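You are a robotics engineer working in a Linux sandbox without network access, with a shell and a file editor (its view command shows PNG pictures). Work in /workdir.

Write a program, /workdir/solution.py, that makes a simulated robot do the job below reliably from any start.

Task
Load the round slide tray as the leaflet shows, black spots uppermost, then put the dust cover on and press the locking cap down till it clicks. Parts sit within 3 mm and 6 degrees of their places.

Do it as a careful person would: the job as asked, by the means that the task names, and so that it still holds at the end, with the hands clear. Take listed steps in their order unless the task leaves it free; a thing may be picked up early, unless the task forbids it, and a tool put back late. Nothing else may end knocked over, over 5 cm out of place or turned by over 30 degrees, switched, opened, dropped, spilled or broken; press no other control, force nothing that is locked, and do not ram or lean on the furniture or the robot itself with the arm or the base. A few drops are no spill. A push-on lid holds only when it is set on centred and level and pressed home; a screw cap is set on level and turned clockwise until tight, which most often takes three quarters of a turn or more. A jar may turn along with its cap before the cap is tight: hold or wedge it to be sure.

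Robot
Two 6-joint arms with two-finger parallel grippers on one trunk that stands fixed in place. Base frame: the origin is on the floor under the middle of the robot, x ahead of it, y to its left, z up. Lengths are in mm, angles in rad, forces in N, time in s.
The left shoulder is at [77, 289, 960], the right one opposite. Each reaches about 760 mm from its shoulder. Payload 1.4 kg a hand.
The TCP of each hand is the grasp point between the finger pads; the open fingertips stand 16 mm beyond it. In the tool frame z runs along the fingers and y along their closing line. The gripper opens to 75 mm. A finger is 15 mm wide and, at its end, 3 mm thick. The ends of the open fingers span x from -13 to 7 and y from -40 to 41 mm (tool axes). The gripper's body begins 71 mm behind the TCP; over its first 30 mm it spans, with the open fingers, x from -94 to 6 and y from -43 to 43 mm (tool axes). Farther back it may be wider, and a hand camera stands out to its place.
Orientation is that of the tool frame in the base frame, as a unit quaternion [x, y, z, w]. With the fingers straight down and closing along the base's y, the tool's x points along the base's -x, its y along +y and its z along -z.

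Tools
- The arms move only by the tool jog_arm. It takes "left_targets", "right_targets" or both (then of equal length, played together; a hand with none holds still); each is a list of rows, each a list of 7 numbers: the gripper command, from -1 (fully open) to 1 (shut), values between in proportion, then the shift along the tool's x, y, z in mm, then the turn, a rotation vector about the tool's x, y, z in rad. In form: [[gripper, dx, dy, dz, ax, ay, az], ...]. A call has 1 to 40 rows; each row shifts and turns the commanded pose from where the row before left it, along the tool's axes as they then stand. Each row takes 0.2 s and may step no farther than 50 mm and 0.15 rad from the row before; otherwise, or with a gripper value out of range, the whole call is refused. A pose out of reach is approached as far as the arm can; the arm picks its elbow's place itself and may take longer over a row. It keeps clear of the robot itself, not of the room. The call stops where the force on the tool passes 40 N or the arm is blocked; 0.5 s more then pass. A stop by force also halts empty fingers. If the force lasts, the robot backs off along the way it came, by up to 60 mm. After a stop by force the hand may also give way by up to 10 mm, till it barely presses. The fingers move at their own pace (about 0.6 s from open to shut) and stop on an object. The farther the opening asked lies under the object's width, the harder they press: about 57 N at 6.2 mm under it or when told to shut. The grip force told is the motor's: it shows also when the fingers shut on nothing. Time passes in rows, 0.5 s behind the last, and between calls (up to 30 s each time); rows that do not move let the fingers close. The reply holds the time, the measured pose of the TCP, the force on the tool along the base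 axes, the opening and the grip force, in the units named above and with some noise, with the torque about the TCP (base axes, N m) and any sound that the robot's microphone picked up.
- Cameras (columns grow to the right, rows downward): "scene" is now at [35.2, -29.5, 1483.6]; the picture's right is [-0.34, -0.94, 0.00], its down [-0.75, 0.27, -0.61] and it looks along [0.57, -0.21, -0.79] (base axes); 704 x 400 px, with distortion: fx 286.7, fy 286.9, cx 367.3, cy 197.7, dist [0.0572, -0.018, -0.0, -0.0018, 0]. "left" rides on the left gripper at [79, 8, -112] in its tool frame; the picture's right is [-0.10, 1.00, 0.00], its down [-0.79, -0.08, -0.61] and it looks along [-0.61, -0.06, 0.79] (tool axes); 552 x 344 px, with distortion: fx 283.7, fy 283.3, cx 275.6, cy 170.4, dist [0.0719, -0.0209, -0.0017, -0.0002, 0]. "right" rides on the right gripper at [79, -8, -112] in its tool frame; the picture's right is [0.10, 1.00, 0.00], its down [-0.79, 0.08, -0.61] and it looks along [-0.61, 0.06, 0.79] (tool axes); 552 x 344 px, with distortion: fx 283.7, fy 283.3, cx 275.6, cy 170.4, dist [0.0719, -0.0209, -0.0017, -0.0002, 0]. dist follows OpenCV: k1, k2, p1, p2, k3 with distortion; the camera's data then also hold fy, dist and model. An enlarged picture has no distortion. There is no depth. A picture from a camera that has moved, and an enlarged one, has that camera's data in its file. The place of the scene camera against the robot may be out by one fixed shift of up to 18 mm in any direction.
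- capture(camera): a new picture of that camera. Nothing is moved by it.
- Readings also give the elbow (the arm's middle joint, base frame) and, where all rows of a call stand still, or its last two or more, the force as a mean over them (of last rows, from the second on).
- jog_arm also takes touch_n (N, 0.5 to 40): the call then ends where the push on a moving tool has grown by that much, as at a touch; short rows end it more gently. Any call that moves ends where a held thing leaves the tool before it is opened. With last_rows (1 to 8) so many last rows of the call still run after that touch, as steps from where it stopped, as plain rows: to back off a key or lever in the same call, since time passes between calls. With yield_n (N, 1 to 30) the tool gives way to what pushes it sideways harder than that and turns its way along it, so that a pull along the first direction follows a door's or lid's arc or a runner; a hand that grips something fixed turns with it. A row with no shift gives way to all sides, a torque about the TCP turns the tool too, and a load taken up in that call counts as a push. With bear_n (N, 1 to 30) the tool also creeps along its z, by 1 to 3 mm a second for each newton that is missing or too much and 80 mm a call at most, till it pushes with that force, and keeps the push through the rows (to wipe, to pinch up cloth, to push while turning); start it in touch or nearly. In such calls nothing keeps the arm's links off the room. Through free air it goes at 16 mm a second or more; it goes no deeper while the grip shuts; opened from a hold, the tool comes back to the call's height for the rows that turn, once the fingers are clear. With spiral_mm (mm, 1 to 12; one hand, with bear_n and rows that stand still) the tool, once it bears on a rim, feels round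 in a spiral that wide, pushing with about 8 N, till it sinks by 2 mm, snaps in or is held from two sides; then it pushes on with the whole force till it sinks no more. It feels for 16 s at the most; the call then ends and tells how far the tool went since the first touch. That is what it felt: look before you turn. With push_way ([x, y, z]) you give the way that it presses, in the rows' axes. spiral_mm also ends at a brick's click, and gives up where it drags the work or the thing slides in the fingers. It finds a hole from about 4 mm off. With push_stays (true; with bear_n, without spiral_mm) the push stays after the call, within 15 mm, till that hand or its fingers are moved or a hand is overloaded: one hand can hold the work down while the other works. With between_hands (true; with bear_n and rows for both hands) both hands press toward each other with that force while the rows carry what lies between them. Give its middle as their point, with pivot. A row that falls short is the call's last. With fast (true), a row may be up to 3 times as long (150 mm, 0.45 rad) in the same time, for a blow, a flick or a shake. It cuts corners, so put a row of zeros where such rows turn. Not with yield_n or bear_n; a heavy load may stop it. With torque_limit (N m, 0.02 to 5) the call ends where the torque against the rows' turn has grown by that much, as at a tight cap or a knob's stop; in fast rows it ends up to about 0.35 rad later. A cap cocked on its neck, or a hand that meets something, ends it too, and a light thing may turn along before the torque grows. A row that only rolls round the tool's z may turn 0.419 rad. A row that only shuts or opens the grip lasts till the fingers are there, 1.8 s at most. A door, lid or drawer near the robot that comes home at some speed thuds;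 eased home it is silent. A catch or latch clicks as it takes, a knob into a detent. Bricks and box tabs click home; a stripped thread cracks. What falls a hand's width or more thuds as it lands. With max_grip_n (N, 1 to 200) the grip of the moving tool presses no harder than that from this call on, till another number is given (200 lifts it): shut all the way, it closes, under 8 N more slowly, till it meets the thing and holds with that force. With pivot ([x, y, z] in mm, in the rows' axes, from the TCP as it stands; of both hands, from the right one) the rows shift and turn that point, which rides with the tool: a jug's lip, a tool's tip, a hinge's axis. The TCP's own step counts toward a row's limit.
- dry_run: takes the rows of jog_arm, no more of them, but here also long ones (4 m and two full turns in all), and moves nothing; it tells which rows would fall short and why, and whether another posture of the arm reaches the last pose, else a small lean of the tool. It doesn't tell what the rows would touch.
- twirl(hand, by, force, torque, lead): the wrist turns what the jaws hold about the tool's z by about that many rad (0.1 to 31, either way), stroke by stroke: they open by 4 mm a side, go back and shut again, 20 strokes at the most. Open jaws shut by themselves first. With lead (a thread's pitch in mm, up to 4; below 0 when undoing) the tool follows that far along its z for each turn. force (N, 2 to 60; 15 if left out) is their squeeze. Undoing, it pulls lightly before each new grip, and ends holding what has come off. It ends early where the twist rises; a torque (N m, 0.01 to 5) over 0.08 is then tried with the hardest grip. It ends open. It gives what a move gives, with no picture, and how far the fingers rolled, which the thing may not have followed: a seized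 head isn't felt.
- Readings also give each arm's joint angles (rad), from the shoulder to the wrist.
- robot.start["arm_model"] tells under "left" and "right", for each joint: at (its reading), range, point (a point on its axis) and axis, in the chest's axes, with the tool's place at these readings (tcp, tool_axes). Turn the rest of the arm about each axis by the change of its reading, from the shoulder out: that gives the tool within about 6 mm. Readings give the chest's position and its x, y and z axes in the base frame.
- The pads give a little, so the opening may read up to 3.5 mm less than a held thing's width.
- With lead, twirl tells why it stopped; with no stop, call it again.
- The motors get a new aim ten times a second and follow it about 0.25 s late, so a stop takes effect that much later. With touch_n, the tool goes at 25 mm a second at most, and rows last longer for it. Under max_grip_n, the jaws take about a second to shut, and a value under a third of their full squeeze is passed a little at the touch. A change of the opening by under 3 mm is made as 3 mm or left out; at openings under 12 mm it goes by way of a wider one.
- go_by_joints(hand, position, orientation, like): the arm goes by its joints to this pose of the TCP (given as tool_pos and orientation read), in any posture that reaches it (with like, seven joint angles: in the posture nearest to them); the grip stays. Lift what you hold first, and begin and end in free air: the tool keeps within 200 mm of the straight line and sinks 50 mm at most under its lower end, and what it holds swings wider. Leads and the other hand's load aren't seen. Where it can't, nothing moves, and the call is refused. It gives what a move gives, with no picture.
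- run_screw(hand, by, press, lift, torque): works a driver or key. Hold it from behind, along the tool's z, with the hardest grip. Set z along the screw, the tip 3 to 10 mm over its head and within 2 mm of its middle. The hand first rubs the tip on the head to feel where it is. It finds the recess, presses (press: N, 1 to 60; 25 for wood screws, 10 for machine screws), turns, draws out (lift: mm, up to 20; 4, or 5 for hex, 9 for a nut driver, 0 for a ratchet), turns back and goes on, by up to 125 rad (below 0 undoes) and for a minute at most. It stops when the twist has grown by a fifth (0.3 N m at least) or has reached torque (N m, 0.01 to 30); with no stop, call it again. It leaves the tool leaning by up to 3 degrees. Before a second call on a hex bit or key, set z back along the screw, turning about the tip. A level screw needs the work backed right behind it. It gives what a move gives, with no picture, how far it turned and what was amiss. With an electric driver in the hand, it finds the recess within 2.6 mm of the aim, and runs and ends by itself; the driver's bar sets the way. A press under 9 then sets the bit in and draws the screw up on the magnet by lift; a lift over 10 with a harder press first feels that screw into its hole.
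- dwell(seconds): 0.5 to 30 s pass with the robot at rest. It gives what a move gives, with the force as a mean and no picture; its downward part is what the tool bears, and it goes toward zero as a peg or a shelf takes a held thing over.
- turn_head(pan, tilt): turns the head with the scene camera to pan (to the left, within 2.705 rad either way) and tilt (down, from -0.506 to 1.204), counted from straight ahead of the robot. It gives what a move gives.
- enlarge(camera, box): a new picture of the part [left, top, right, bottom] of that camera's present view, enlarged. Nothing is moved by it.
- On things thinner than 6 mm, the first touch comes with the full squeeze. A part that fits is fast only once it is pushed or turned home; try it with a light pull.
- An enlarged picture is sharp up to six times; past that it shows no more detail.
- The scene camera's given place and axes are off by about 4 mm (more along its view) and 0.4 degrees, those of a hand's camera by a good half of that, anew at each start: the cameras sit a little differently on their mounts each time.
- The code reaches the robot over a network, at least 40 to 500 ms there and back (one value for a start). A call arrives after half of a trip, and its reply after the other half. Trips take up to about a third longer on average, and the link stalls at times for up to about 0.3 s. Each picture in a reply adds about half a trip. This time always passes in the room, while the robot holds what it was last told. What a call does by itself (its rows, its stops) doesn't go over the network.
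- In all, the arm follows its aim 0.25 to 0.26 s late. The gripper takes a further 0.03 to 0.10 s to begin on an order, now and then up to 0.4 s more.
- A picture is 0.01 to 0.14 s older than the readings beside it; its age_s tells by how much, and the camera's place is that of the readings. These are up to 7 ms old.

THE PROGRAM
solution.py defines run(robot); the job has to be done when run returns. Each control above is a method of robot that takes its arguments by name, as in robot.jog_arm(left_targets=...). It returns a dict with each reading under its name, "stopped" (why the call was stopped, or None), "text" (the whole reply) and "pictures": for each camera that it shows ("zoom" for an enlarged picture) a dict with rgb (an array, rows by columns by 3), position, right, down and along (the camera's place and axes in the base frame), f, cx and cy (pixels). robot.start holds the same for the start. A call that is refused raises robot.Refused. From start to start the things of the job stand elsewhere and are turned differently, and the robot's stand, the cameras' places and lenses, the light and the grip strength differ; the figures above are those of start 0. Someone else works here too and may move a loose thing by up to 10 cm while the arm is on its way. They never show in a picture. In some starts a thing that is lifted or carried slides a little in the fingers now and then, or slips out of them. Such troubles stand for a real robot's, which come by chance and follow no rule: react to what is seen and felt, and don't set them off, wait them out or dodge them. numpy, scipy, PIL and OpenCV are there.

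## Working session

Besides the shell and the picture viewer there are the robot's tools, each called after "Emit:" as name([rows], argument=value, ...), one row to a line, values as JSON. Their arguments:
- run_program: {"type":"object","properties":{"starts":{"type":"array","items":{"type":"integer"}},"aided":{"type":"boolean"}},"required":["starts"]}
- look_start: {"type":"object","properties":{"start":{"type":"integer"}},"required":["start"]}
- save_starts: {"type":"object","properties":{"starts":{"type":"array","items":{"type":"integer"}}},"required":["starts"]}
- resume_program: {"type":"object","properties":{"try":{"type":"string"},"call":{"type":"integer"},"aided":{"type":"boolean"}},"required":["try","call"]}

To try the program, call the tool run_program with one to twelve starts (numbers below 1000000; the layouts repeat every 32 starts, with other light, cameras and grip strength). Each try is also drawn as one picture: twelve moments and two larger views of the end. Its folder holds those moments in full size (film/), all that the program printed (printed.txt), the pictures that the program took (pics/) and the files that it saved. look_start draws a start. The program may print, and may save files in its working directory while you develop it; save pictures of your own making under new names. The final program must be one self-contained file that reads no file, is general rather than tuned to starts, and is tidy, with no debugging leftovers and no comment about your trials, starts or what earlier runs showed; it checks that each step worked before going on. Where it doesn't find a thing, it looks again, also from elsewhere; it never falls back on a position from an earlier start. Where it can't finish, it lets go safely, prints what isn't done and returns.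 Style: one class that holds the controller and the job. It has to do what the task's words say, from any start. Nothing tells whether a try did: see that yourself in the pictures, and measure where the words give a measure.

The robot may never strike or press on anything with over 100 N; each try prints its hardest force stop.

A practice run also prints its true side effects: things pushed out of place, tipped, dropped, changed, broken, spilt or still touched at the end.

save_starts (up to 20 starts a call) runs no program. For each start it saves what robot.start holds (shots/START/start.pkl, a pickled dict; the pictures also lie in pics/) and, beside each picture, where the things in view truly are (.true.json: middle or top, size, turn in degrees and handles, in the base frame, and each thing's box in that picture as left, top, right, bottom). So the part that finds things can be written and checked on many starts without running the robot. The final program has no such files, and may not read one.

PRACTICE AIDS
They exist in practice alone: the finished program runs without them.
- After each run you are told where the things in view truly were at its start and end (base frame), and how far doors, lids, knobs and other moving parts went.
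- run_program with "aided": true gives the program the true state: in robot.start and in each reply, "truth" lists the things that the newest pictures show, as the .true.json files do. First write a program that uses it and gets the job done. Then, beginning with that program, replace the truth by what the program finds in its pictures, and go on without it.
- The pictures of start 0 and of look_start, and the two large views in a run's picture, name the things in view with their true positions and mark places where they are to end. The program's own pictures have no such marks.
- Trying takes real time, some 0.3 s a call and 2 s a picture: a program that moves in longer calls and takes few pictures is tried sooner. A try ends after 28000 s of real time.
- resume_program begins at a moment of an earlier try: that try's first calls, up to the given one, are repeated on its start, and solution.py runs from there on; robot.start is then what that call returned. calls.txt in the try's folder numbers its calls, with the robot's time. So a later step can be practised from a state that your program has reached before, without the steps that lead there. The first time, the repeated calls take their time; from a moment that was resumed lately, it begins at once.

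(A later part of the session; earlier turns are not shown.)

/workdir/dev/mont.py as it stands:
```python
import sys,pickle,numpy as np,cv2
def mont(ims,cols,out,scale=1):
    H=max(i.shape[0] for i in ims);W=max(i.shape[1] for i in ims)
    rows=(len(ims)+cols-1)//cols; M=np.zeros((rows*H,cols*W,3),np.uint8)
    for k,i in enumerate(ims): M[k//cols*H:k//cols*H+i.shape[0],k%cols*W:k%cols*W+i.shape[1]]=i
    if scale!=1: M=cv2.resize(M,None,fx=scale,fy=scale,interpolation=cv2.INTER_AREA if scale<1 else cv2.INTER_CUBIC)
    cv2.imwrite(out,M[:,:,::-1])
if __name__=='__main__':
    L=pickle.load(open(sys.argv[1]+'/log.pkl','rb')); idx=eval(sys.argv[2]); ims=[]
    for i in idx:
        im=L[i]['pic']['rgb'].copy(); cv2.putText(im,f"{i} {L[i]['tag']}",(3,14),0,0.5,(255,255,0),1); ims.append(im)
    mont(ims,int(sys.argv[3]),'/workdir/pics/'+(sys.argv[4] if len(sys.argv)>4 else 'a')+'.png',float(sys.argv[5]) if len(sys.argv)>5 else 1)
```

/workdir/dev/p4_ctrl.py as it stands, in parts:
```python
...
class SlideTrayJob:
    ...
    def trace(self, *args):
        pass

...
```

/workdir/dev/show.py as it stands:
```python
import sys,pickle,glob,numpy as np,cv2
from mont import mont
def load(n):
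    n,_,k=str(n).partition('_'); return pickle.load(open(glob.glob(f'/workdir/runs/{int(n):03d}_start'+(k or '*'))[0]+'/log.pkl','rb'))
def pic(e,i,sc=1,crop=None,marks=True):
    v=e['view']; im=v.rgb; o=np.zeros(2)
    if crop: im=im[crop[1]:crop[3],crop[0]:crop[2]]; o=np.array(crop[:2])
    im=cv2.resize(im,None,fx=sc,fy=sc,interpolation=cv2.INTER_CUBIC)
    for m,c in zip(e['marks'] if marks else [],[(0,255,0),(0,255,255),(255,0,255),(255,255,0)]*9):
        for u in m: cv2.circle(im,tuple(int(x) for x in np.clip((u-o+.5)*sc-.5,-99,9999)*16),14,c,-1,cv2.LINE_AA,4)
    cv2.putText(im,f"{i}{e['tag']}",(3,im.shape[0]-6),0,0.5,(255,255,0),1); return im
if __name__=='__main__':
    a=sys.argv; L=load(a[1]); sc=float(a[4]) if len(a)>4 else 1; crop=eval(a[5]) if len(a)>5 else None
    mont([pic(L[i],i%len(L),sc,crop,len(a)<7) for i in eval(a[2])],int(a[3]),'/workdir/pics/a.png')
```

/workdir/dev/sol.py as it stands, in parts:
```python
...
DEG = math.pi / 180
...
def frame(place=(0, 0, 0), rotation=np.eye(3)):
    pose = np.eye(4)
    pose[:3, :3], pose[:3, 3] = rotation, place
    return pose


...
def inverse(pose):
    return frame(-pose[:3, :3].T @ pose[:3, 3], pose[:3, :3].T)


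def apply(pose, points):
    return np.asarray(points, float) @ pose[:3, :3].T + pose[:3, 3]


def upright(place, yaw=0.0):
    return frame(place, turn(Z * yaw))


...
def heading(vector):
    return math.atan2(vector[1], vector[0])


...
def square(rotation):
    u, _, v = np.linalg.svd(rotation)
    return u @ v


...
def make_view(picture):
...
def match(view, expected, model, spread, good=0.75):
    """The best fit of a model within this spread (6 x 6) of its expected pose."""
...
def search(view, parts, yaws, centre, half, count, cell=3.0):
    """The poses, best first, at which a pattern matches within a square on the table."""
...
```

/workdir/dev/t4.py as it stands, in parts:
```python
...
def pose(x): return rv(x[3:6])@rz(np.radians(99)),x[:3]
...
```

View /workdir/pics/a.png

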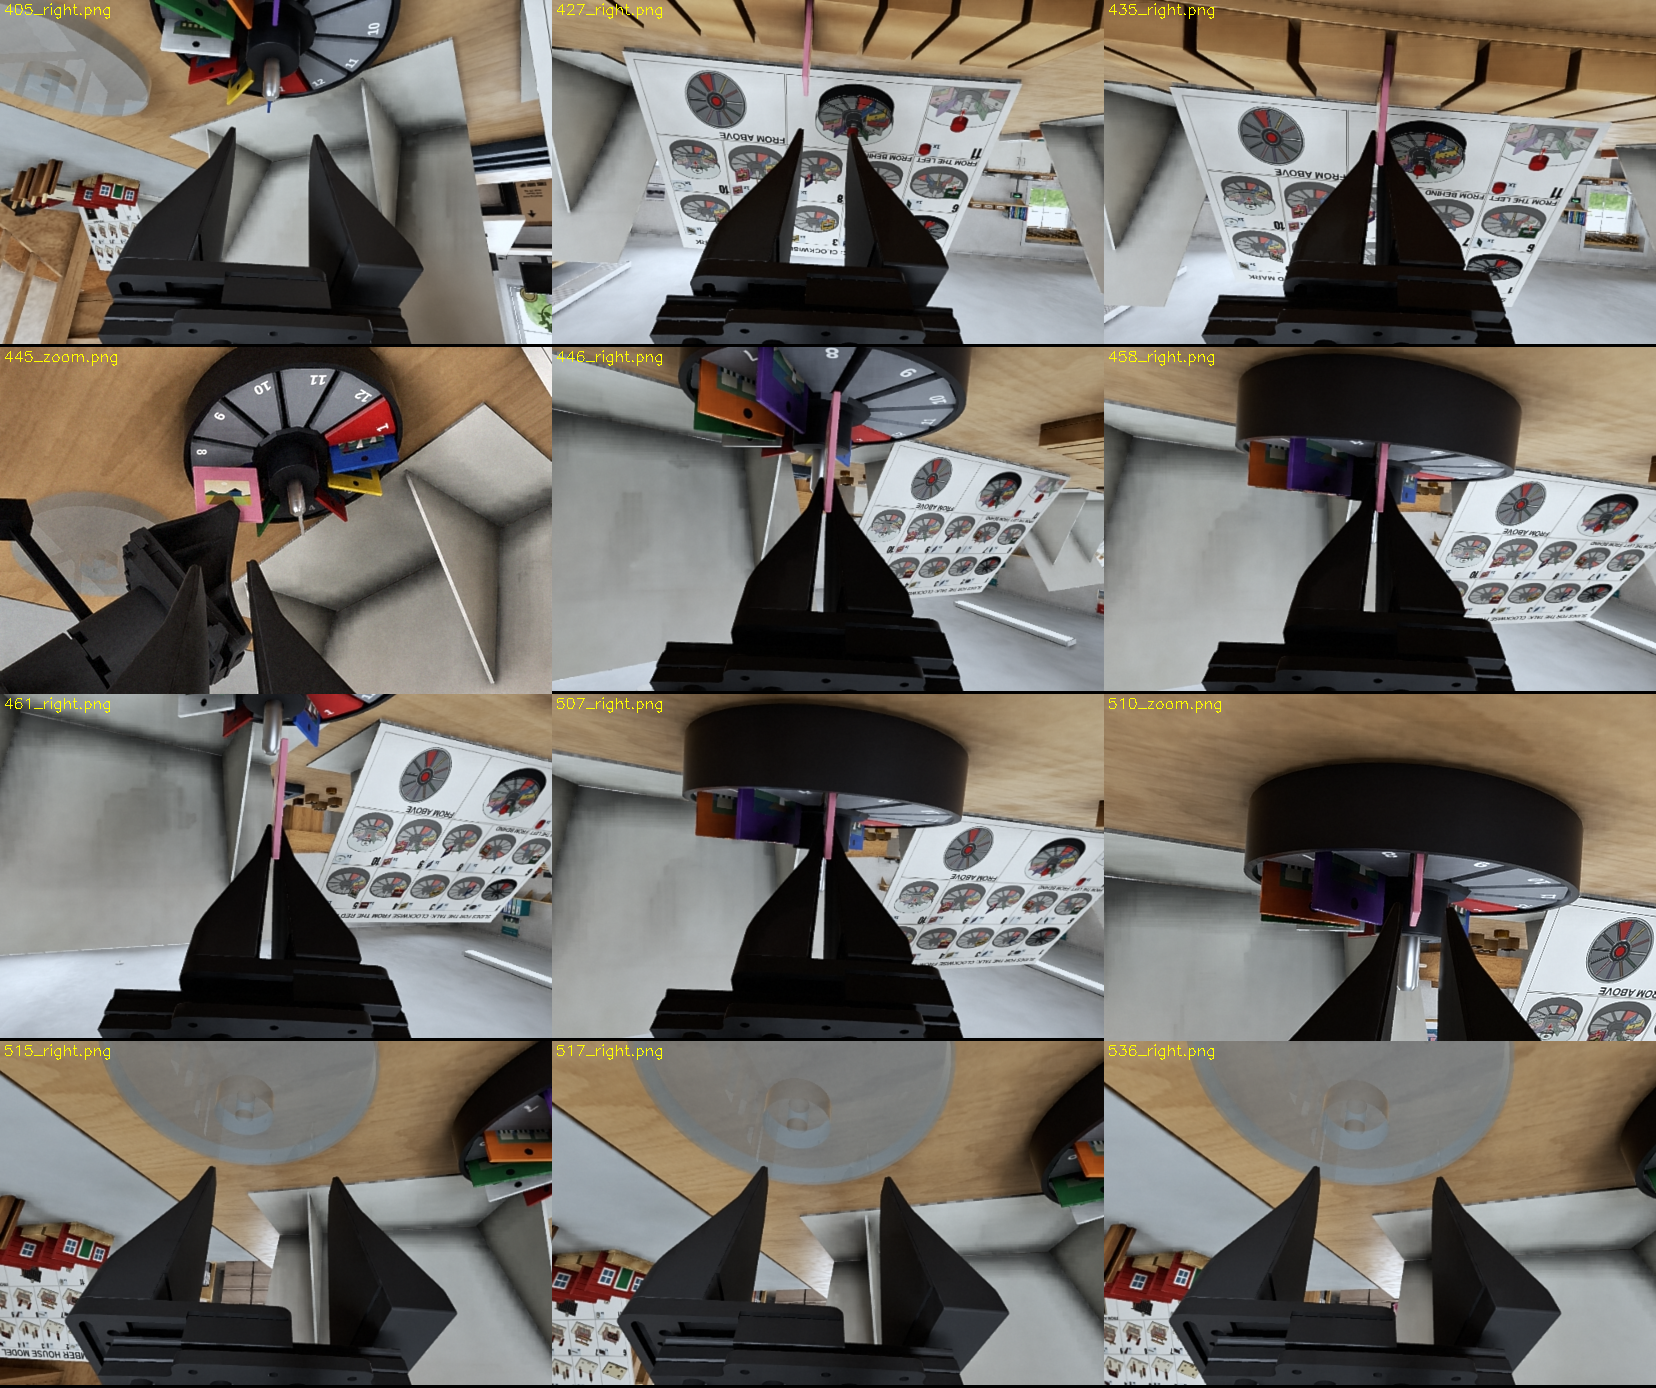

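```bash
cd /workdir && sed -n '465,500p' runs/045_start16/calls.txt | awk '{printf "%s:%s:%s ", $1,$2,$4}'; cat > solution.py <<'EOF'
def run(robot):
    print(robot.start['text'])
    robot.capture(camera='right'); robot.capture(camera='scene')
EOF
```

```text
465:710.6:jog_arm 466:711.9:jog_arm 467:715.9:jog_arm 468:716.0:capture 469:717.7:jog_arm 470:717.9:capture 471:719.4:jog_arm 472:720.6:jog_arm 473:721.9:jog_arm 474:722.9:jog_arm 475:723.9:jog_arm 476:724.9:jog_arm 477:726.1:jog_arm 478:727.2:jog_arm 479:729.6:jog_arm 480:733.4:jog_arm 481:734.5:turn_head 482:734.7:capture 483:734.9:enlarge 484:736.5:jog_arm 485:740.2:jog_arm 486:740.3:capture 487:742.0:jog_arm 488:742.1:capture 489:743.7:jog_arm 490:744.9:jog_arm 491:746.2:jog_arm 492:747.2:jog_arm 493:748.2:jog_arm 494:749.2:jog_arm 495:750.5:jog_arm 496:751.5:jog_arm 497:753.9:jog_arm 498:757.7:jog_arm 499:758.8:turn_head 500:758.9:capture 
```

Emit:
resume_program(try="045_start16", call=477)

```text
start 16: the program ran to its end; ended at 726 s after 2 calls; force stops 0; side effects: talk cover is still touched; picture: runs/047_start16/film.png
truly, at the start (base frame, mm): round slide tray middle [522.0, -200.0, 784.0], turned -9.0 degrees; blue slide middle [508.0, 93.0, 771.0], turned -91.0 degrees; yellow slide middle [510.0, 201.0, 771.0], turned -91.0 degrees; red slide middle [507.0, 21.0, 771.0], turned -91.0 degrees; white slide middle [512.0, 273.0, 771.0], turned -91.0 degrees; green slide middle [510.0, 165.0, 771.0], turned -91.0 degrees; orange slide middle [507.0, 57.0, 771.0], turned -91.0 degrees; purple slide middle [511.0, 237.0, 771.0], turned -91.0 degrees; pink slide middle [509.0, 129.0, 771.0], turned -91.0 degrees; dust cover middle [507.0, -469.0, 757.0], turned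 138.0 degrees; locking cap middle [452.0, -36.0, 750.0], turned -36.0 degrees; black divider middle [445.0, 630.0, 756.0], turned -90.0 degrees; slide sorter middle [509.0, 147.0, 751.0], turned -91.0 degrees; front cover middle [535.0, 630.0, 756.0], turned -90.0 degrees
truly, at the end (base frame, mm): round slide tray middle [584.0, -222.0, 784.0], turned 139.0 degrees; blue slide middle [620.0, -179.0, 771.0], turned 139.0 degrees; yellow slide middle [637.0, -203.0, 771.0], turned 109.0 degrees; red slide middle [639.0, -232.0, 771.0], turned 78.0 degrees; white slide middle [626.0, -259.0, 771.0], turned 49.0 degrees; green slide middle [602.0, -275.0, 771.0], turned 19.0 degrees; orange slide middle [573.0, -277.0, 771.0], turned -11.0 degrees; purple slide middle [546.0, -264.0, 771.0], turned -41.0 degrees; pink slide middle [530.0, -240.0, 771.0], turned -71.0 degrees; dust cover middle [512.0, -486.0, 757.0], turned 138.0 degrees; locking cap middle [452.0, -36.0, 750.0], turned -36.0 degrees; type leaflet middle [786.0, -325.0, 873.0], turned 90.0 degrees; black divider middle [445.0, 630.0, 756.0], turned -90.0 degrees; corner post middle [650.0, -895.0, 789.0], turned 0.0 degrees
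clock: 726.1
left_tool_pos: [206.7, 473.0, 1065.1]
left_orientation: [-0.417, 0.875, 0.077, 0.232]
left_wrist_force: [-0.8, -1.2, 0.0]
left_mean force: [-0.03, -0.45, -0.64]
left_moment: [0.03, -0.02, 0.0]
left_width: 13.0
left_gripper_force: 0.1
left_joint angles: [-0.92, -0.396, 0.0, 1.826, 1.222, 1.497, -0.01]
left_elbow: [10.1, 234.9, 1204.0]
right_tool_pos: [514.0, -473.8, 785.8]
right_orientation: [0.207, 0.955, -0.026, 0.21]
right_wrist_force: [-0.2, 1.5, 9.5]
right_mean force: [-0.94, 1.86, 10.05]
right_moment: [0.0, -0.01, 0.0]
right_width: 0.0
right_gripper_force: 37.2
right_joint angles: [-0.377, 0.787, 0.0, 1.536, 0.391, 1.553, 0.054]
right_elbow: [251.9, -376.0, 1146.0]
right joints allow a turn about the tool's z of: [2.094, -2.094]
chest position: [-0.2, 0.2, 960.1]
chest axes: [[1.0, 0.0, 0.0002], [0.0, 1.0, -0.0002], [-0.0002, 0.0002, 1.0]]
head pan, tilt: [-0.002, 0.998]
```

```bash
cd /workdir/dev; ls ../runs/047_start16/pics ../runs/047_start16/film; python3 - <<'EOF'
import cv2,glob
from mont import mont
fs=sorted(glob.glob('/workdir/runs/047_start16/pics/*.png'))
ims=[cv2.imread(f)[:,:,::-1] for f in fs[-2:]]
mont(ims,2,'/workdir/pics/a.png',1.3)
EOF
```

```text
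../runs/047_start16/film:
00_0s.png
01_34s.png
02_78s.png
03_101s.png
04_144s.png
05_183s.png
06_258s.png
07_326s.png
08_448s.png
09_558s.png
10_723s.png
11_726s.png

../runs/047_start16/pics:
528_right.json
528_right.png
529_scene.json
529_scene.png
```

View /workdir/pics/a.png

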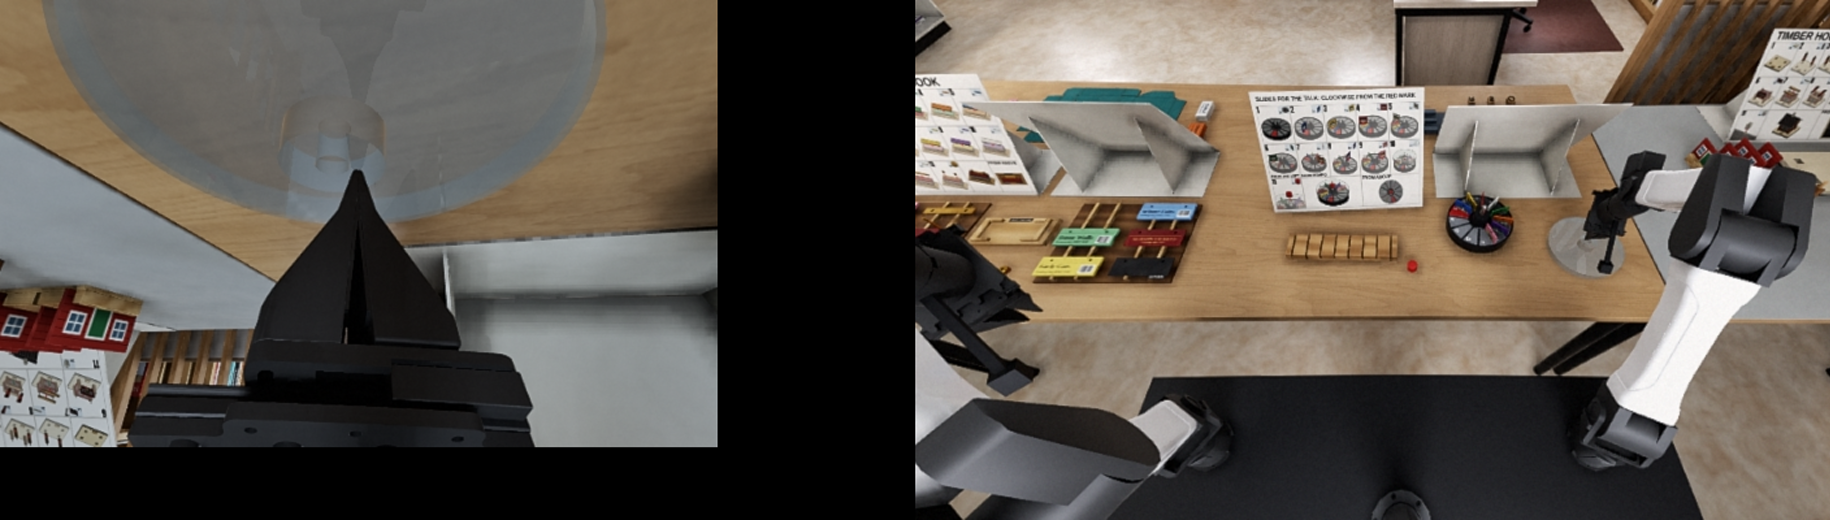

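```bash
cd /workdir/dev; cat > t50.py <<'EOF'
import json,cv2,glob
from sol import *
np.set_printoptions(precision=1,suppress=True,linewidth=190)
mount=frame([79,-8,-112],square(np.c_[[0.10,1.0,0.0],[-0.79,0.08,-0.61],[-0.61,0.06,0.79]]))
def load(f):
    j=json.load(open(f[:-4]+'.json')); j['rgb']=cv2.imread(f)[:,:,::-1].copy(); return make_view(j)
for n in (515,517,534,536,552,554,570,572,588,590,606,608,624,626,642,644):
    v=load(f'/workdir/runs/045_start16/pics/{n}_right.png'); t=v.pose@inverse(mount)
    best=None
    for y in range(-460,-600,-15):
        f=match(v,upright([507,y,740]),cover_edges,np.diag([15,15,5,.01,.01,.01])**2)
        if best is None or f.agree*f.share>best.agree*best.share: best=f
    print(n,'tool',t[:3,3],'az',round(heading(t[:3,1])/DEG-90,1),'tilt',round(math.acos(-t[2,2])/DEG,1),'cover',best.pose[:3,3],best.agree,round(best.share,2),'knob in tool',apply(inverse(t)@best.pose,Z*28.5))
EOF
python3 t50.py
```

```text
515 tool [ 476.5 -432.3  851.6] az -23.1 tilt 27.1 cover [ 495.6 -459.6  732.8] 49 0.82 knob in tool [ 15.1 -21.8  92.7]
517 tool [ 499.7 -442.8  830.1] az -23.5 tilt 22.1 cover [ 497.5 -459.6  735.8] 48 0.81 knob in tool [ 19.8 -18.9  62.3]
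534 tool [ 477.1 -451.2  852.5] az -25.7 tilt 27.5 cover [ 498.3 -473.2  733.5] 50 0.85 knob in tool [ 15.7 -14.6  93.2]
536 tool [ 500.8 -460.4  829.9] az -25.5 tilt 22.3 cover [ 500.6 -474.7  735.8] 49 0.82 knob in tool [ 18.7 -15.5  62.6]
552 tool [ 477.8 -464.3  852.7] az -27.3 tilt 27.4 cover [ 500.  -490.6  732.5] 49 0.83 knob in tool [ 13.2 -17.3  95.6]
554 tool [ 502.1 -474.3  830.4] az -27.3 tilt 22.4 cover [ 501.1 -491.3  735.6] 49 0.82 knob in tool [ 18.1 -18.1  63.5]
570 tool [ 477.2 -480.7  852.1] az -28.9 tilt 27.2 cover [ 499.7 -506.7  732.9] 52 0.87 knob in tool [ 11.9 -15.8  95.1]
572 tool [ 501.8 -490.9  830.3] az -29.1 tilt 22.2 cover [ 501.2 -507.2  735.8] 51 0.85 knob in tool [ 17.4 -17.1  63.6]
588 tool [ 480.8 -483.8  852.4] az -29.6 tilt 27.1 cover [ 501.1 -509.7  733.6] 50 0.83 knob in tool [ 13.4 -16.   94. ]
590 tool [ 504.8 -494.2  830.6] az -29.4 tilt 21.9 cover [ 501.9 -511.4  736.4] 47 0.78 knob in tool [ 18.4 -19.   62.7]
606 tool [ 481.3 -491.   852.5] az -30.2 tilt 26.9 cover [ 501.6 -519.1  733.5] 52 0.87 knob in tool [ 12.  -18.   94.7]
608 tool [ 505.4 -502.2  829.5] az -30.3 tilt 22.3 cover [ 502.8 -520.3  736. ] 48 0.79 knob in tool [ 17.7 -19.3  62.3]
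624 tool [ 479.9 -501.2  853.2] az -31.2 tilt 27.0 cover [ 500.5 -530.4  733.4] 39 0.65 knob in tool [ 11.6 -18.1  95.7]
626 tool [ 504.4 -514.2  830.1] az -31.5 tilt 22.0 cover [ 501.7 -532.2  736.3] 40 0.67 knob in tool [ 17.3 -19.3  62.7]
642 tool [ 479.  -518.7  851.9] az -33.2 tilt 27.2 cover [ 511.  -552.   725.7] 33 0.54 knob in tool [  4.3 -14.3 107.1]
644 tool [ 503.8 -531.7  829.6] az -33.1 tilt 22.3 cover [ 512.  -553.9  728.6] 41 0.65 knob in tool [  9.3 -16.9  73.9]
```

```bash
cd /workdir; grep -n -B12 -A14 "TEXT 106" runs/046_start18/trace.txt | cut -c1-200; grep -h "TEXT" runs/0[2-4]*/trace.txt | grep -v "heard\|snap" | sed 's/^ *TEXT [0-9]* //' | cut -c1-260 | sort | uniq -c | sort -rn | head -20; grep -rn "dry_run\|go_by_joints" dev/*.py | cut -c1-160 | head
```

```text
76-    settle 8 [0.2 1.3 1.7] [-0.6 -0.2 -0.2]
77-    settle 0 [-0.2  0.4 -0.6] [ 0.1 -0.   0. ]
78-[95] t=188.1 gripped tray 11.2
79-    settle 0 [-2.5 -0.4  3. ] [-0.7 -1.2  0.7]
80-    settle 0 [-1.3 -0.6  2.9] [-0.4 -0.7  0.3]
81-    settle 0 [-0.4 -1.4  2.4] [-0.  -0.5  0.3]
82-    settle 0 [ 9.6 -1.6  2.2] [ 2.2 -2.  -1.3]
83-    settle 0 [ 8.4 -2.5  3. ] [ 1.2 -1.3 -1.3]
84-    settle 0 [-1.1 -3.3  4. ] [ 0.6 -0.4 -0. ]
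85-    settle 0 [-1.  -3.2  4.4] [ 0.6 -0.4 -0. ]
86-[103] t=202.1 rise [-2.8  4.6  1. ]
87-[105] t=205.5 rise [-2.9  5.   0.5]
88:   TEXT 106 right hand out of reach, approached as far as the arm can: row 1 (row 1: the arm can't take that pose from this posture; short by 0.0 mm and 0.07 rad)
89-[106] STOPPED None
90-#27 right tray n=241 share=0.86 [ 1.1  3.6 -0.7] [ 0.  -0.1 -1.4]
91-[109] t=211.4 plan yellow left 25.0 0.0 None
92-#28 left rack n=187 share=0.93 [-0.3 -0.1 -1. ] [ 0.4 -0.1 -0.3]
93-#28 left yellow n=34 share=0.97 [ 0.6 -0.4  0.2] [ 0.2  0.  -0.2]
94-    settle 22 [ 2.1  0.1 -0.3] [ 0.2 -0.1  0.2]
95-    settle 8 [-0.5 -0.3 -0.3] [-0.4 -0.   0. ]
96-    settle 0 [ 0.4 -0.1 -0.2] [ 0.1 -0.2 -0.2]
97-[117] t=230.6 gripped yellow 2.1
98-#29 left rack n=126 share=0.80 [-0.   0.3 -0.3] [ 0.3 -0.   0. ]
99-#30 left tray n=268 share=0.92 [-0.6 -1.9  0.7] [ 0.1 -0.1  0.3]
100-#30 left yellow n=25 share=1.00 [-0.1 -0.   0.5] [-0.   1.1  0. ]
101-    settle 12 [-0.9  0.8 -2. ] [-0.4 -0.2  0. ]
102-    settle 0 [-0.4 -0.8  0.2] [-0.1  0.3 -0. ]
     25 right hand out of reach, approached as far as the arm can: row 3 (row 3: the arm would meet the robot's body; short by 5.0 mm and 0.0 rad)
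     23 right hand out of reach, approached as far as the arm can: row 3 (row 3: the arm would meet the robot's body; short by 6.0 mm and 0.0 rad)
     16 right hand out of reach, approached as far as the arm can: row 3 (row 3: the arm would meet the robot's body; short by 4.0 mm and 0.0 rad)
      5 the right forearm leant on something, up to 14 N
      3 right hand out of reach, approached as far as the arm can: row 1 (row 1: the arm would meet the robot's body; short by 3.0 mm and 0.035 rad)
      3 right hand out of reach, approached as far as the arm can: row 1 (row 1: the arm can't take that pose from this posture; short by 0.0 mm and 0.07 rad)
      2 the right forearm leant on something, up to 13 N
      2 right hand out of reach, approached as far as the arm can: row 1 (row 1: the arm would meet the robot's body; short by 11.0 mm and 0.0 rad)
      2 right hand out of reach, approached as far as the arm can: row 1 (row 1: the arm would meet the robot's body; short by 10.0 mm and 0.0 rad)
      1 the right wrist leant on something, up to 7 N
      1 the right forearm leant on something, up to 7 N
      1 the right forearm leant on something, up to 17 N
      1 stops so far: 1
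      1 stopped in row 5 (right hand): the arm was blocked (hand on something outside); the commanded pose is now the measured one
      1 right hand out of reach, approached as far as the arm can: row 9 (row 9: the arm would meet the robot's body; short by 3.0 mm and 0.122 rad)
      1 right hand out of reach, approached as far as the arm can: row 9 (row 9: joint 6 at its end (1 is at the shoulder); short by 19.0 mm and 0.105 rad)
      1 right hand out of reach, approached as far as the arm can: row 8 (row 8: the arm can't take that pose from this posture; short by 13.0 mm and 0.017 rad)
      1 right hand out of reach, approached as far as the arm can: row 8 (row 8: joint 4 at its end (1 is at the shoulder); short by 16.0 mm and 0.035 rad)
      1 right hand out of reach, approached as far as the arm can: row 7 (row 7: joint 6 at its end (1 is at the shoulder); short by 7.0 mm and 0.035 rad)
      1 right hand out of reach, approached as far as the arm can: row 4 (row 4: joint 6 at its end (1 is at the shoulder); short by 3.0 mm and 0.052 rad)
```

```bash
cd /workdir; grep -n "settle 22\|TEXT\|plan \|turn \|rise\|LAG" runs/046_start18/trace.txt | cut -c1-150 | head -90; python3 - <<'EOF'
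import sys; sys.path.insert(0,'/workdir/dev')
from show import *
L=load('46_18')
for i in (25,26,27): print(i,{k:v for k,v in L[i]['now'].items() if k.startswith('right')})
EOF
```

```text
19:[31] t=66.2 plan blue left 25.0 155.18 None
20:[31] t=66.2 turn right 97.4 35.0
22:    settle 22 [ 0.6  0.9 -2.5] [ 0.   0.1 -0.1]
34:[47] t=96.8 rise [-2.5  1.6  0.7]
35:[49] t=100.4 rise [-3.6  2.1  0.1]
37:[53] t=107.0 plan blue left 25.0 0.0 None
40:    settle 22 [ 1.6 -0.4 -1.2] [0.1 0.2 0.2]
72:[87] t=168.4 plan yellow left 25.0 88.81 None
73:[87] t=168.4 turn right 88.81 25.0
75:    settle 22 [-0.  -2.9 -4.4] [ 0.3  0.5 -0.4]
86:[103] t=202.1 rise [-2.8  4.6  1. ]
87:[105] t=205.5 rise [-2.9  5.   0.5]
88:   TEXT 106 right hand out of reach, approached as far as the arm can: row 1 (row 1: the arm can't take that pose from this posture; short by 0.0 m
91:[109] t=211.4 plan yellow left 25.0 0.0 None
94:    settle 22 [ 2.1  0.1 -0.3] [ 0.2 -0.1  0.2]
119:[136] t=262.6 plan red left 25.0 0.0 None
122:    settle 22 [ 0.2 -0.5 -0.5] [ 0.   0.1 -0. ]
147:[163] t=312.6 plan white left 25.0 0.0 None
150:    settle 22 [ 1.4  0.8 -0.8] [ 0.2 -0.4  0.1]
176:[191] t=365.3 plan green left 25.0 91.81 None
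177:[191] t=365.3 turn right 91.81 25.0
179:    settle 22 [-10.3 -10.5  -8.8] [ 0.2  0.6 -0. ]
190:[207] t=398.9 rise [ 0.1 -0.2  3.9]
191:[209] t=402.6 rise [-2.7  0.5  1.4]
192:   TEXT 210 right hand out of reach, approached as far as the arm can: row 1 (row 1: the arm can't take that pose from this posture; short by 0.0 
195:[213] t=408.8 plan green left 25.0 0.0 None
198:    settle 22 [ 2.  -0.  -0.2] [ 0.  -0.3 -0. ]
226:[243] t=464.6 plan orange left 25.0 0.0 None
229:    settle 22 [ 0.4 -0.7 -1.1] [-0.2 -0.1  0.1]
260:[277] t=525.5 plan purple left 25.0 0.0 None
263:    settle 22 [-1.2  2.3  0.8] [-0.1 -0.2  0. ]
290:[306] t=578.3 plan pink left 25.0 90.46 None
291:[306] t=578.3 turn right 90.46 25.0
293:    settle 22 [ -4.1 -12.   -4.9] [ 0.2  0.4 -0. ]
304:[322] t=611.4 rise [1.2 4.5 4. ]
305:[324] t=615.0 rise [-1.6  4.9  1.6]
306:   TEXT 325 right hand out of reach, approached as far as the arm can: row 1 (row 1: the arm can't take that pose from this posture; short by 0.0 
309:[328] t=621.4 plan pink left 25.0 0.0 None
312:    settle 22 [ 0.4 -0.3  0.7] [ 0.2 -0.1  0. ]
337:[355] t=672.7 plan cover right 20.0
340:    settle 22 [ -9.8 -10.4  -4.6] [ 0.4 -0.   0.3]
366:[384] t=724.4 plan cap right 25.0
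369:    settle 22 [-10.1  -8.6  -2.4] [-0.   0.2  0.3]
386:   TEXT 408 heard: snap
25 {'right_tool_pos': [278.8, -57.1, 974.6], 'right_orientation': [-0.189, 0.922, 0.071, 0.33], 'right_wrist_force': [0.2, -0.9, 0.9], 'right_mean force': [0.12, -0.42, 0.47], 'right_moment': [-0.02, 0.03, 0.04], 'right_width': 40.3, 'right_gripper_force': 0.1, 'right_joint angles': [0.948, -0.192, 0.0, 2.114, 0.604, 1.901, 0.438], 'right_elbow': [42.0, -324.9, 1219.0]}
26 {'right_tool_pos': [461.1, -4.5, 903.8], 'right_orientation': [0.107, 0.971, -0.025, 0.212], 'right_wrist_force': [-2.3, -0.5, -0.4], 'right_mean force': [-4.03, -3.64, -1.26], 'right_moment': [-0.04, 0.02, 0.03], 'right_width': 40.3, 'right_gripper_force': 0.1, 'right_joint angles': [0.682, 0.789, 0.0, 1.03, 1.047, 1.908, 0.853], 'right_elbow': [220.9, -168.9, 1146.3], "right joints allow a turn about the tool's z of": [1.222, -2.967]}
27 {'right_tool_pos': [498.4, -57.7, 889.7], 'right_orientation': [-0.612, 0.773, 0.112, 0.126], 'right_wrist_force': [-0.8, 0.5, 1.2], 'right_mean force': [-0.27, 0.1, 0.25], 'right_moment': [0.01, 0.04, 0.0], 'right_width': 40.3, 'right_gripper_force': 0.0, 'right_joint angles': [0.48, 0.899, 0.0, 0.874, 1.157, 1.306, -0.833], 'right_elbow': [261.1, -195.1, 1124.0], "right joints allow a turn about the tool's z of": [2.967, -1.222]}
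```

```bash
cd /workdir && cat > solution.py <<'EOF'
import numpy as np
def run(robot):
    def show(tag,r):
        t=[l for l in r['text'].split('\n') if not l.startswith(('clock','left_','right_','chest','head pan','left joints','right joints'))]
        print(tag,r.get('right_tool_pos'),r.get('right_orientation'),r.get('stopped'),t,[k for k in r if not k.startswith(('left','right','chest'))] if tag[0]=='d' else '')
    z=[-1,0,0,0,0,0,0]
    show('start',robot.jog_arm(right_targets=[z]*3))
    show('dry',robot.dry_run(right_targets=[z]))
    show('dry2',robot.dry_run(right_targets=[[-1,-900,0,0,0,0,0]]))
    r=robot.jog_arm(right_targets=[[-1,-30,0,0,0,0,0]]*14+[z]*2); show('out',r)
    show('zero',robot.jog_arm(right_targets=[z]*2))
    show('back',robot.jog_arm(right_targets=[[-1,30,0,0,0,0,0]]*14+[z]*3))
    s=robot.start
    show('joints',robot.go_by_joints(hand='right',position=s['right_tool_pos'],orientation=s['right_orientation'],like=s['right_joint angles']))
    show('zero',robot.jog_arm(right_targets=[z]*3))
    show('outback',robot.jog_arm(right_targets=[[-1,-30,0,0,0,0,0]]*14+[[-1,30,0,0,0,0,0]]*14+[z]*3))
    show('roll',robot.jog_arm(right_targets=[[-1,0,0,0,0,0,0.14]]*20+[z]*3))
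    show('rollback',robot.jog_arm(right_targets=[[-1,0,0,0,0,0,-0.14]]*20+[z]*3))
    show('joints',robot.go_by_joints(hand='right',position=s['right_tool_pos'],orientation=s['right_orientation'],like=s['right_joint angles']))
    show('joints',robot.go_by_joints(hand='right',position=s['right_tool_pos'],orientation=s['right_orientation'],like=s['right_joint angles']))
    print(s['right_tool_pos'],s['right_orientation'])
EOF
```

```text
(no output)
```

Emit:
run_program(starts=[0])

```text
start 0: the program ran to its end; ended at 24 s after 13 calls; force stops 0; side effects: none; picture: runs/048_start0/film.png
truly, at the start (base frame, mm): round slide tray middle [635.0, -96.0, 784.0], turned -56.0 degrees; blue slide middle [429.0, 7.0, 771.0], turned -60.0 degrees; yellow slide middle [375.0, 101.0, 771.0], turned -60.0 degrees; red slide middle [465.0, -55.0, 771.0], turned -60.0 degrees; white slide middle [339.0, 163.0, 771.0], turned -60.0 degrees; green slide middle [393.0, 69.0, 771.0], turned -60.0 degrees; orange slide middle [447.0, -24.0, 771.0], turned -60.0 degrees; purple slide middle [357.0, 132.0, 771.0], turned -60.0 degrees; pink slide middle [411.0, 38.0, 771.0], turned -60.0 degrees; dust cover middle [799.0, -282.0, 757.0], turned 28.0 degrees; locking cap middle [533.0, -191.0, 750.0], turned 95.0 degrees; slide sorter middle [402.0, 54.0, 751.0], turned -60.0 degrees; slide leaflet middle [570.0, 330.0, 873.0], turned -51.0 degrees
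truly, at the end (base frame, mm): round slide tray middle [635.0, -96.0, 784.0], turned -56.0 degrees; blue slide middle [429.0, 7.0, 771.0], turned -60.0 degrees; yellow slide middle [375.0, 101.0, 771.0], turned -60.0 degrees; red slide middle [465.0, -55.0, 771.0], turned -60.0 degrees; white slide middle [339.0, 163.0, 771.0], turned -60.0 degrees; green slide middle [393.0, 69.0, 771.0], turned -60.0 degrees; orange slide middle [447.0, -24.0, 771.0], turned -60.0 degrees; purple slide middle [357.0, 132.0, 771.0], turned -60.0 degrees; pink slide middle [411.0, 38.0, 771.0], turned -60.0 degrees; dust cover middle [799.0, -282.0, 757.0], turned 28.0 degrees; locking cap middle [533.0, -191.0, 750.0], turned 95.0 degrees; slide sorter middle [402.0, 54.0, 751.0], turned -60.0 degrees; slide leaflet middle [570.0, 330.0, 873.0], turned -51.0 degrees
start [367.7, -213.5, 968.8] [0.001, 1.0, 0.002, -0.003] None [] 
dry None None None ['every row is in reach'] ['stopped', 'text', 'every row is in reach', 'pictures']
dry2 None None None ['right hand would fall short: row 1 (row 1: joint 4 at its end (1 is at the shoulder); short by 818.0 mm and 0.0 rad; no clear posture reaches the last pose from here)'] ['stopped', 'text', 'pictures']
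out [449.1, -211.1, 968.3] [0.001, 1.0, 0.002, -0.002] None ['right hand out of reach, approached as far as the arm can: row 3 (row 3: joint 4 at its end (1 is at the shoulder); short by 7.0 mm and 0.0 rad)'] 
zero [450.1, -211.5, 966.9] [0.002, 1.0, 0.002, 0.0] None [] 
back [120.0, -211.7, 969.9] [0.0, 1.0, 0.006, -0.003] None ["right hand out of reach, approached as far as the arm can: row 12 (row 12: the arm would meet the robot's body; short by 27.0 mm and 0.0 rad)"] 
joints [367.6, -213.9, 968.4] [0.002, 1.0, 0.002, -0.003] None [] 
zero [367.6, -213.2, 968.6] [0.002, 1.0, 0.003, -0.002] None [] 
outback [448.0, -213.7, 969.4] [0.002, 1.0, 0.002, 0.0] None ['right hand out of reach, approached as far as the arm can: row 3 (row 3: joint 4 at its end (1 is at the shoulder); short by 9.0 mm and 0.0 rad)'] 
roll [450.0, -216.6, 965.8] [0.825, 0.564, -0.003, -0.006] None ['right hand out of reach, approached as far as the arm can: row 15 (row 15: joint 6 at its end (1 is at the shoulder); short by 1.0 mm and 0.14 rad)'] 
rollback [449.9, -217.1, 966.0] [-0.412, 0.911, 0.004, -0.001] None [] 
joints [368.4, -213.1, 967.2] [0.0, 1.0, 0.003, -0.003] None [] 
joints [368.1, -213.1, 967.1] [-0.001, 1.0, 0.003, -0.004] None [] 
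[367.6, -213.4, 968.8] [0.001, 1.0, 0.002, -0.003]
```

```bash
cd /workdir && cat > solution.py <<'EOF'
import numpy as np
def run(robot):
    def show(tag,r):
        t=[l for l in r['text'].split('\n') if not l.startswith(('clock','left_','right_','chest','head pan','left joints'))]
        print(tag,r.get('right_tool_pos'),r.get('right_orientation'),r.get('right_joint angles'),r.get('right_wrist_force'),r.get('right_moment'),r.get('right_width'),t)
    show('start',robot.start)
    show('dry',robot.dry_run(right_targets=[[1,0,0,0,0,0,0]]))
    show('dry',robot.dry_run(right_targets=[[0,0,0,0,0,0,0]]))
    show('zero',robot.jog_arm(right_targets=[[1,0,0,0,0,0,0]]))
    show('open',robot.jog_arm(right_targets=[[-0.0667,0,0,0,0,0,0]],max_grip_n=200))
    show('zero',robot.jog_arm(right_targets=[[-0.0667,0,0,0,0,0,0]]*2))
    show('back',robot.jog_arm(right_targets=[[-0.0667,0,0,-20,0,0,0]]*3+[[-0.0667,0,0,0,0,0,0]]*3))
EOF
```

```text
(no output)
```

Emit:
resume_program(try="046_start18", call=105)

```text
start 18: the program ran to its end; ended at 213 s after 6 calls; force stops 0; side effects: none; picture: runs/049_start18/film.png
truly, at the start (base frame, mm): round slide tray middle [497.0, -11.0, 784.0], turned 109.0 degrees; blue slide middle [437.0, 214.0, 771.0], turned -79.0 degrees; yellow slide middle [416.0, 320.0, 771.0], turned -79.0 degrees; red slide middle [450.0, 144.0, 771.0], turned -79.0 degrees; white slide middle [402.0, 391.0, 771.0], turned -79.0 degrees; green slide middle [423.0, 285.0, 771.0], turned -79.0 degrees; orange slide middle [443.0, 179.0, 771.0], turned -79.0 degrees; purple slide middle [409.0, 356.0, 771.0], turned -79.0 degrees; pink slide middle [430.0, 250.0, 771.0], turned -79.0 degrees; dust cover middle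 [512.0, -288.0, 757.0], turned 86.0 degrees; locking cap middle [377.0, -238.0, 750.0], turned -162.0 degrees; slide sorter middle [426.0, 267.0, 751.0], turned -79.0 degrees
truly, at the end (base frame, mm): round slide tray middle [495.0, -11.0, 784.0], turned -68.0 degrees; blue slide middle [443.0, -32.0, 771.0], turned -68.0 degrees; yellow slide middle [416.0, 321.0, 771.0], turned -79.0 degrees; red slide middle [450.0, 144.0, 771.0], turned -79.0 degrees; white slide middle [402.0, 391.0, 771.0], turned -79.0 degrees; green slide middle [423.0, 285.0, 771.0], turned -79.0 degrees; orange slide middle [443.0, 179.0, 771.0], turned -79.0 degrees; purple slide middle [409.0, 356.0, 771.0], turned -79.0 degrees; pink slide middle [430.0, 250.0, 771.0], turned -79.0 degrees; dust cover middle [512.0, -288.0, 757.0], turned 86.0 degrees; locking cap middle [377.0, -238.0, 750.0], turned -162.0 degrees; slide sorter middle [426.0, 268.0, 751.0], turned -79.0 degrees; slide leaflet middle [762.0, 215.0, 873.0], turned -89.0 degrees; type leaflet middle [786.0, -225.0, 873.0], turned 90.0 degrees
start [493.2, -13.6, 828.9] [-0.602, 0.77, 0.134, 0.163] [0.543, 0.922, 0.0, 1.091, 0.826, 1.267, -0.738] [2.7, 1.1, 1.8] [-0.1, 0.46, 0.02] 11.2 ["right joints allow a turn about the tool's z of: [2.793, -1.222]"]
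dry None None None None None None ['every row is in reach']
dry None None None None None None ['every row is in reach']
zero [493.2, -13.6, 828.8] [-0.602, 0.77, 0.134, 0.163] [0.543, 0.922, 0.0, 1.091, 0.824, 1.267, -0.738] [1.9, -0.2, 0.2] [-0.09, 0.43, 0.03] 11.2 ["right joints allow a turn about the tool's z of: [2.793, -1.222]"]
open [492.8, -14.5, 828.4] [-0.602, 0.77, 0.135, 0.162] [0.543, 0.923, 0.0, 1.089, 0.827, 1.267, -0.737] [-1.0, -0.2, 0.1] [-0.05, 0.0, -0.03] 40.3 ["right hand out of reach, approached as far as the arm can: row 1 (row 1: the arm can't take that pose from this posture; short by 0.0 mm and 0.07 rad)", "right joints allow a turn about the tool's z of: [2.793, -1.222]"]
zero [492.8, -14.5, 828.4] [-0.602, 0.77, 0.135, 0.162] [0.543, 0.923, 0.0, 1.089, 0.827, 1.267, -0.737] [-1.2, -1.1, 0.1] [0.02, 0.01, 0.02] 40.3 ["right joints allow a turn about the tool's z of: [2.793, -1.222]"]
back [499.2, -31.3, 884.9] [-0.601, 0.771, 0.134, 0.161] [0.506, 0.881, 0.0, 0.939, 1.033, 1.26, -0.771] [0.6, 0.2, -1.1] [-0.03, -0.01, -0.03] 40.3 ["right joints allow a turn about the tool's z of: [2.967, -1.222]"]
```

```bash
cd /workdir/dev; cat ../runs/048_start0/calls.txt | tr '\n' ';'; python3 - <<'EOF'
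import glob,re,numpy as np
last={};first=[]
for f in sorted(glob.glob('/workdir/runs/0[3-4]*/trace.txt')):
    L=open(f).read().split('\n')
    for i,l in enumerate(L):
        m=re.search(r'gripped (\w+) ([\d.]+)',l)
        if m and 'settle' in L[i-1]:
            v=np.array(re.findall(r'\[(.*?)\]',L[i-1])[0].split(),float)
            k=m[1] if m[1] in('tray','cover','cap') else 'slide'
            last.setdefault(k,[]).append((np.linalg.norm(v),f.split('/')[3],m[2]))
        if 'settle 22' in l:
            first.append((np.linalg.norm(np.array(re.findall(r'\[(.*?)\]',l)[0].split(),float)),f.split('/')[3]))
for k,v in last.items(): print(k,len(v),[(round(a,1),b,c) for a,b,c in sorted(v)[-5:]])
print(np.percentile([a for a,b in first],[50,75,90,95,99]),[(round(a),b) for a,b in sorted(first)[-25:]])
EOF
```

```text
1 1.3 s jog_arm;2 1.6 s dry_run;3 1.9 s dry_run;4 3.4 s jog_arm;5 4.6 s jog_arm;6 7.8 s jog_arm;7 9.4 s go_by_joints;8 10.8 s jog_arm;9 12.3 s jog_arm;10 16.1 s jog_arm;11 21.5 s jog_arm;12 22.9 s go_by_joints;13 23.9 s go_by_joints;slide 273 [(np.float64(2.1), '035_start43', '1.9'), (np.float64(2.2), '040_start104', '2.0'), (np.float64(2.2), '040_start99', '2.0'), (np.float64(2.3), '040_start99', '2.0'), (np.float64(2.5), '032_start15', '2.0')]
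tray 107 [(np.float64(2.5), '037_start70', '11.5'), (np.float64(2.6), '040_start101', '11.7'), (np.float64(2.7), '046_start16', '11.4'), (np.float64(2.9), '035_start13', '11.5'), (np.float64(3.1), '032_start5', '11.6')]
cover 48 [(np.float64(1.9), '041_start99', '39.6'), (np.float64(1.9), '035_start41', '41.0'), (np.float64(2.2), '037_start70', '40.8'), (np.float64(2.2), '039_start33', '40.9'), (np.float64(2.8), '032_start6', '0.0')]
cap 37 [(np.float64(1.4), '039_start33', '24.2'), (np.float64(1.6), '035_start41', '24.6'), (np.float64(1.6), '046_start18', '24.4'), (np.float64(1.7), '038_start33', '24.5'), (np.float64(2.4), '037_start68', '24.8')]
[2.96900645 3.84382473 4.8238965  5.3402908  7.68410959] [(5, '040_start101'), (5, '032_start13'), (5, '039_start33'), (5, '037_start70'), (5, '035_start43'), (5, '031_start15'), (6, '037_start65'), (6, '037_start76'), (6, '040_start103'), (6, '037_start68'), (6, '031_start15'), (6, '035_start47'), (6, '046_start16'), (6, '037_start70'), (6, '032_start6'), (6, '039_start33'), (6, '037_start65'), (7, '039_start33'), (7, '037_start72'), (7, '038_start33'), (8, '038_start33'), (13, '046_start18'), (14, '046_start18'), (15, '046_start18'), (17, '046_start18')]
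```

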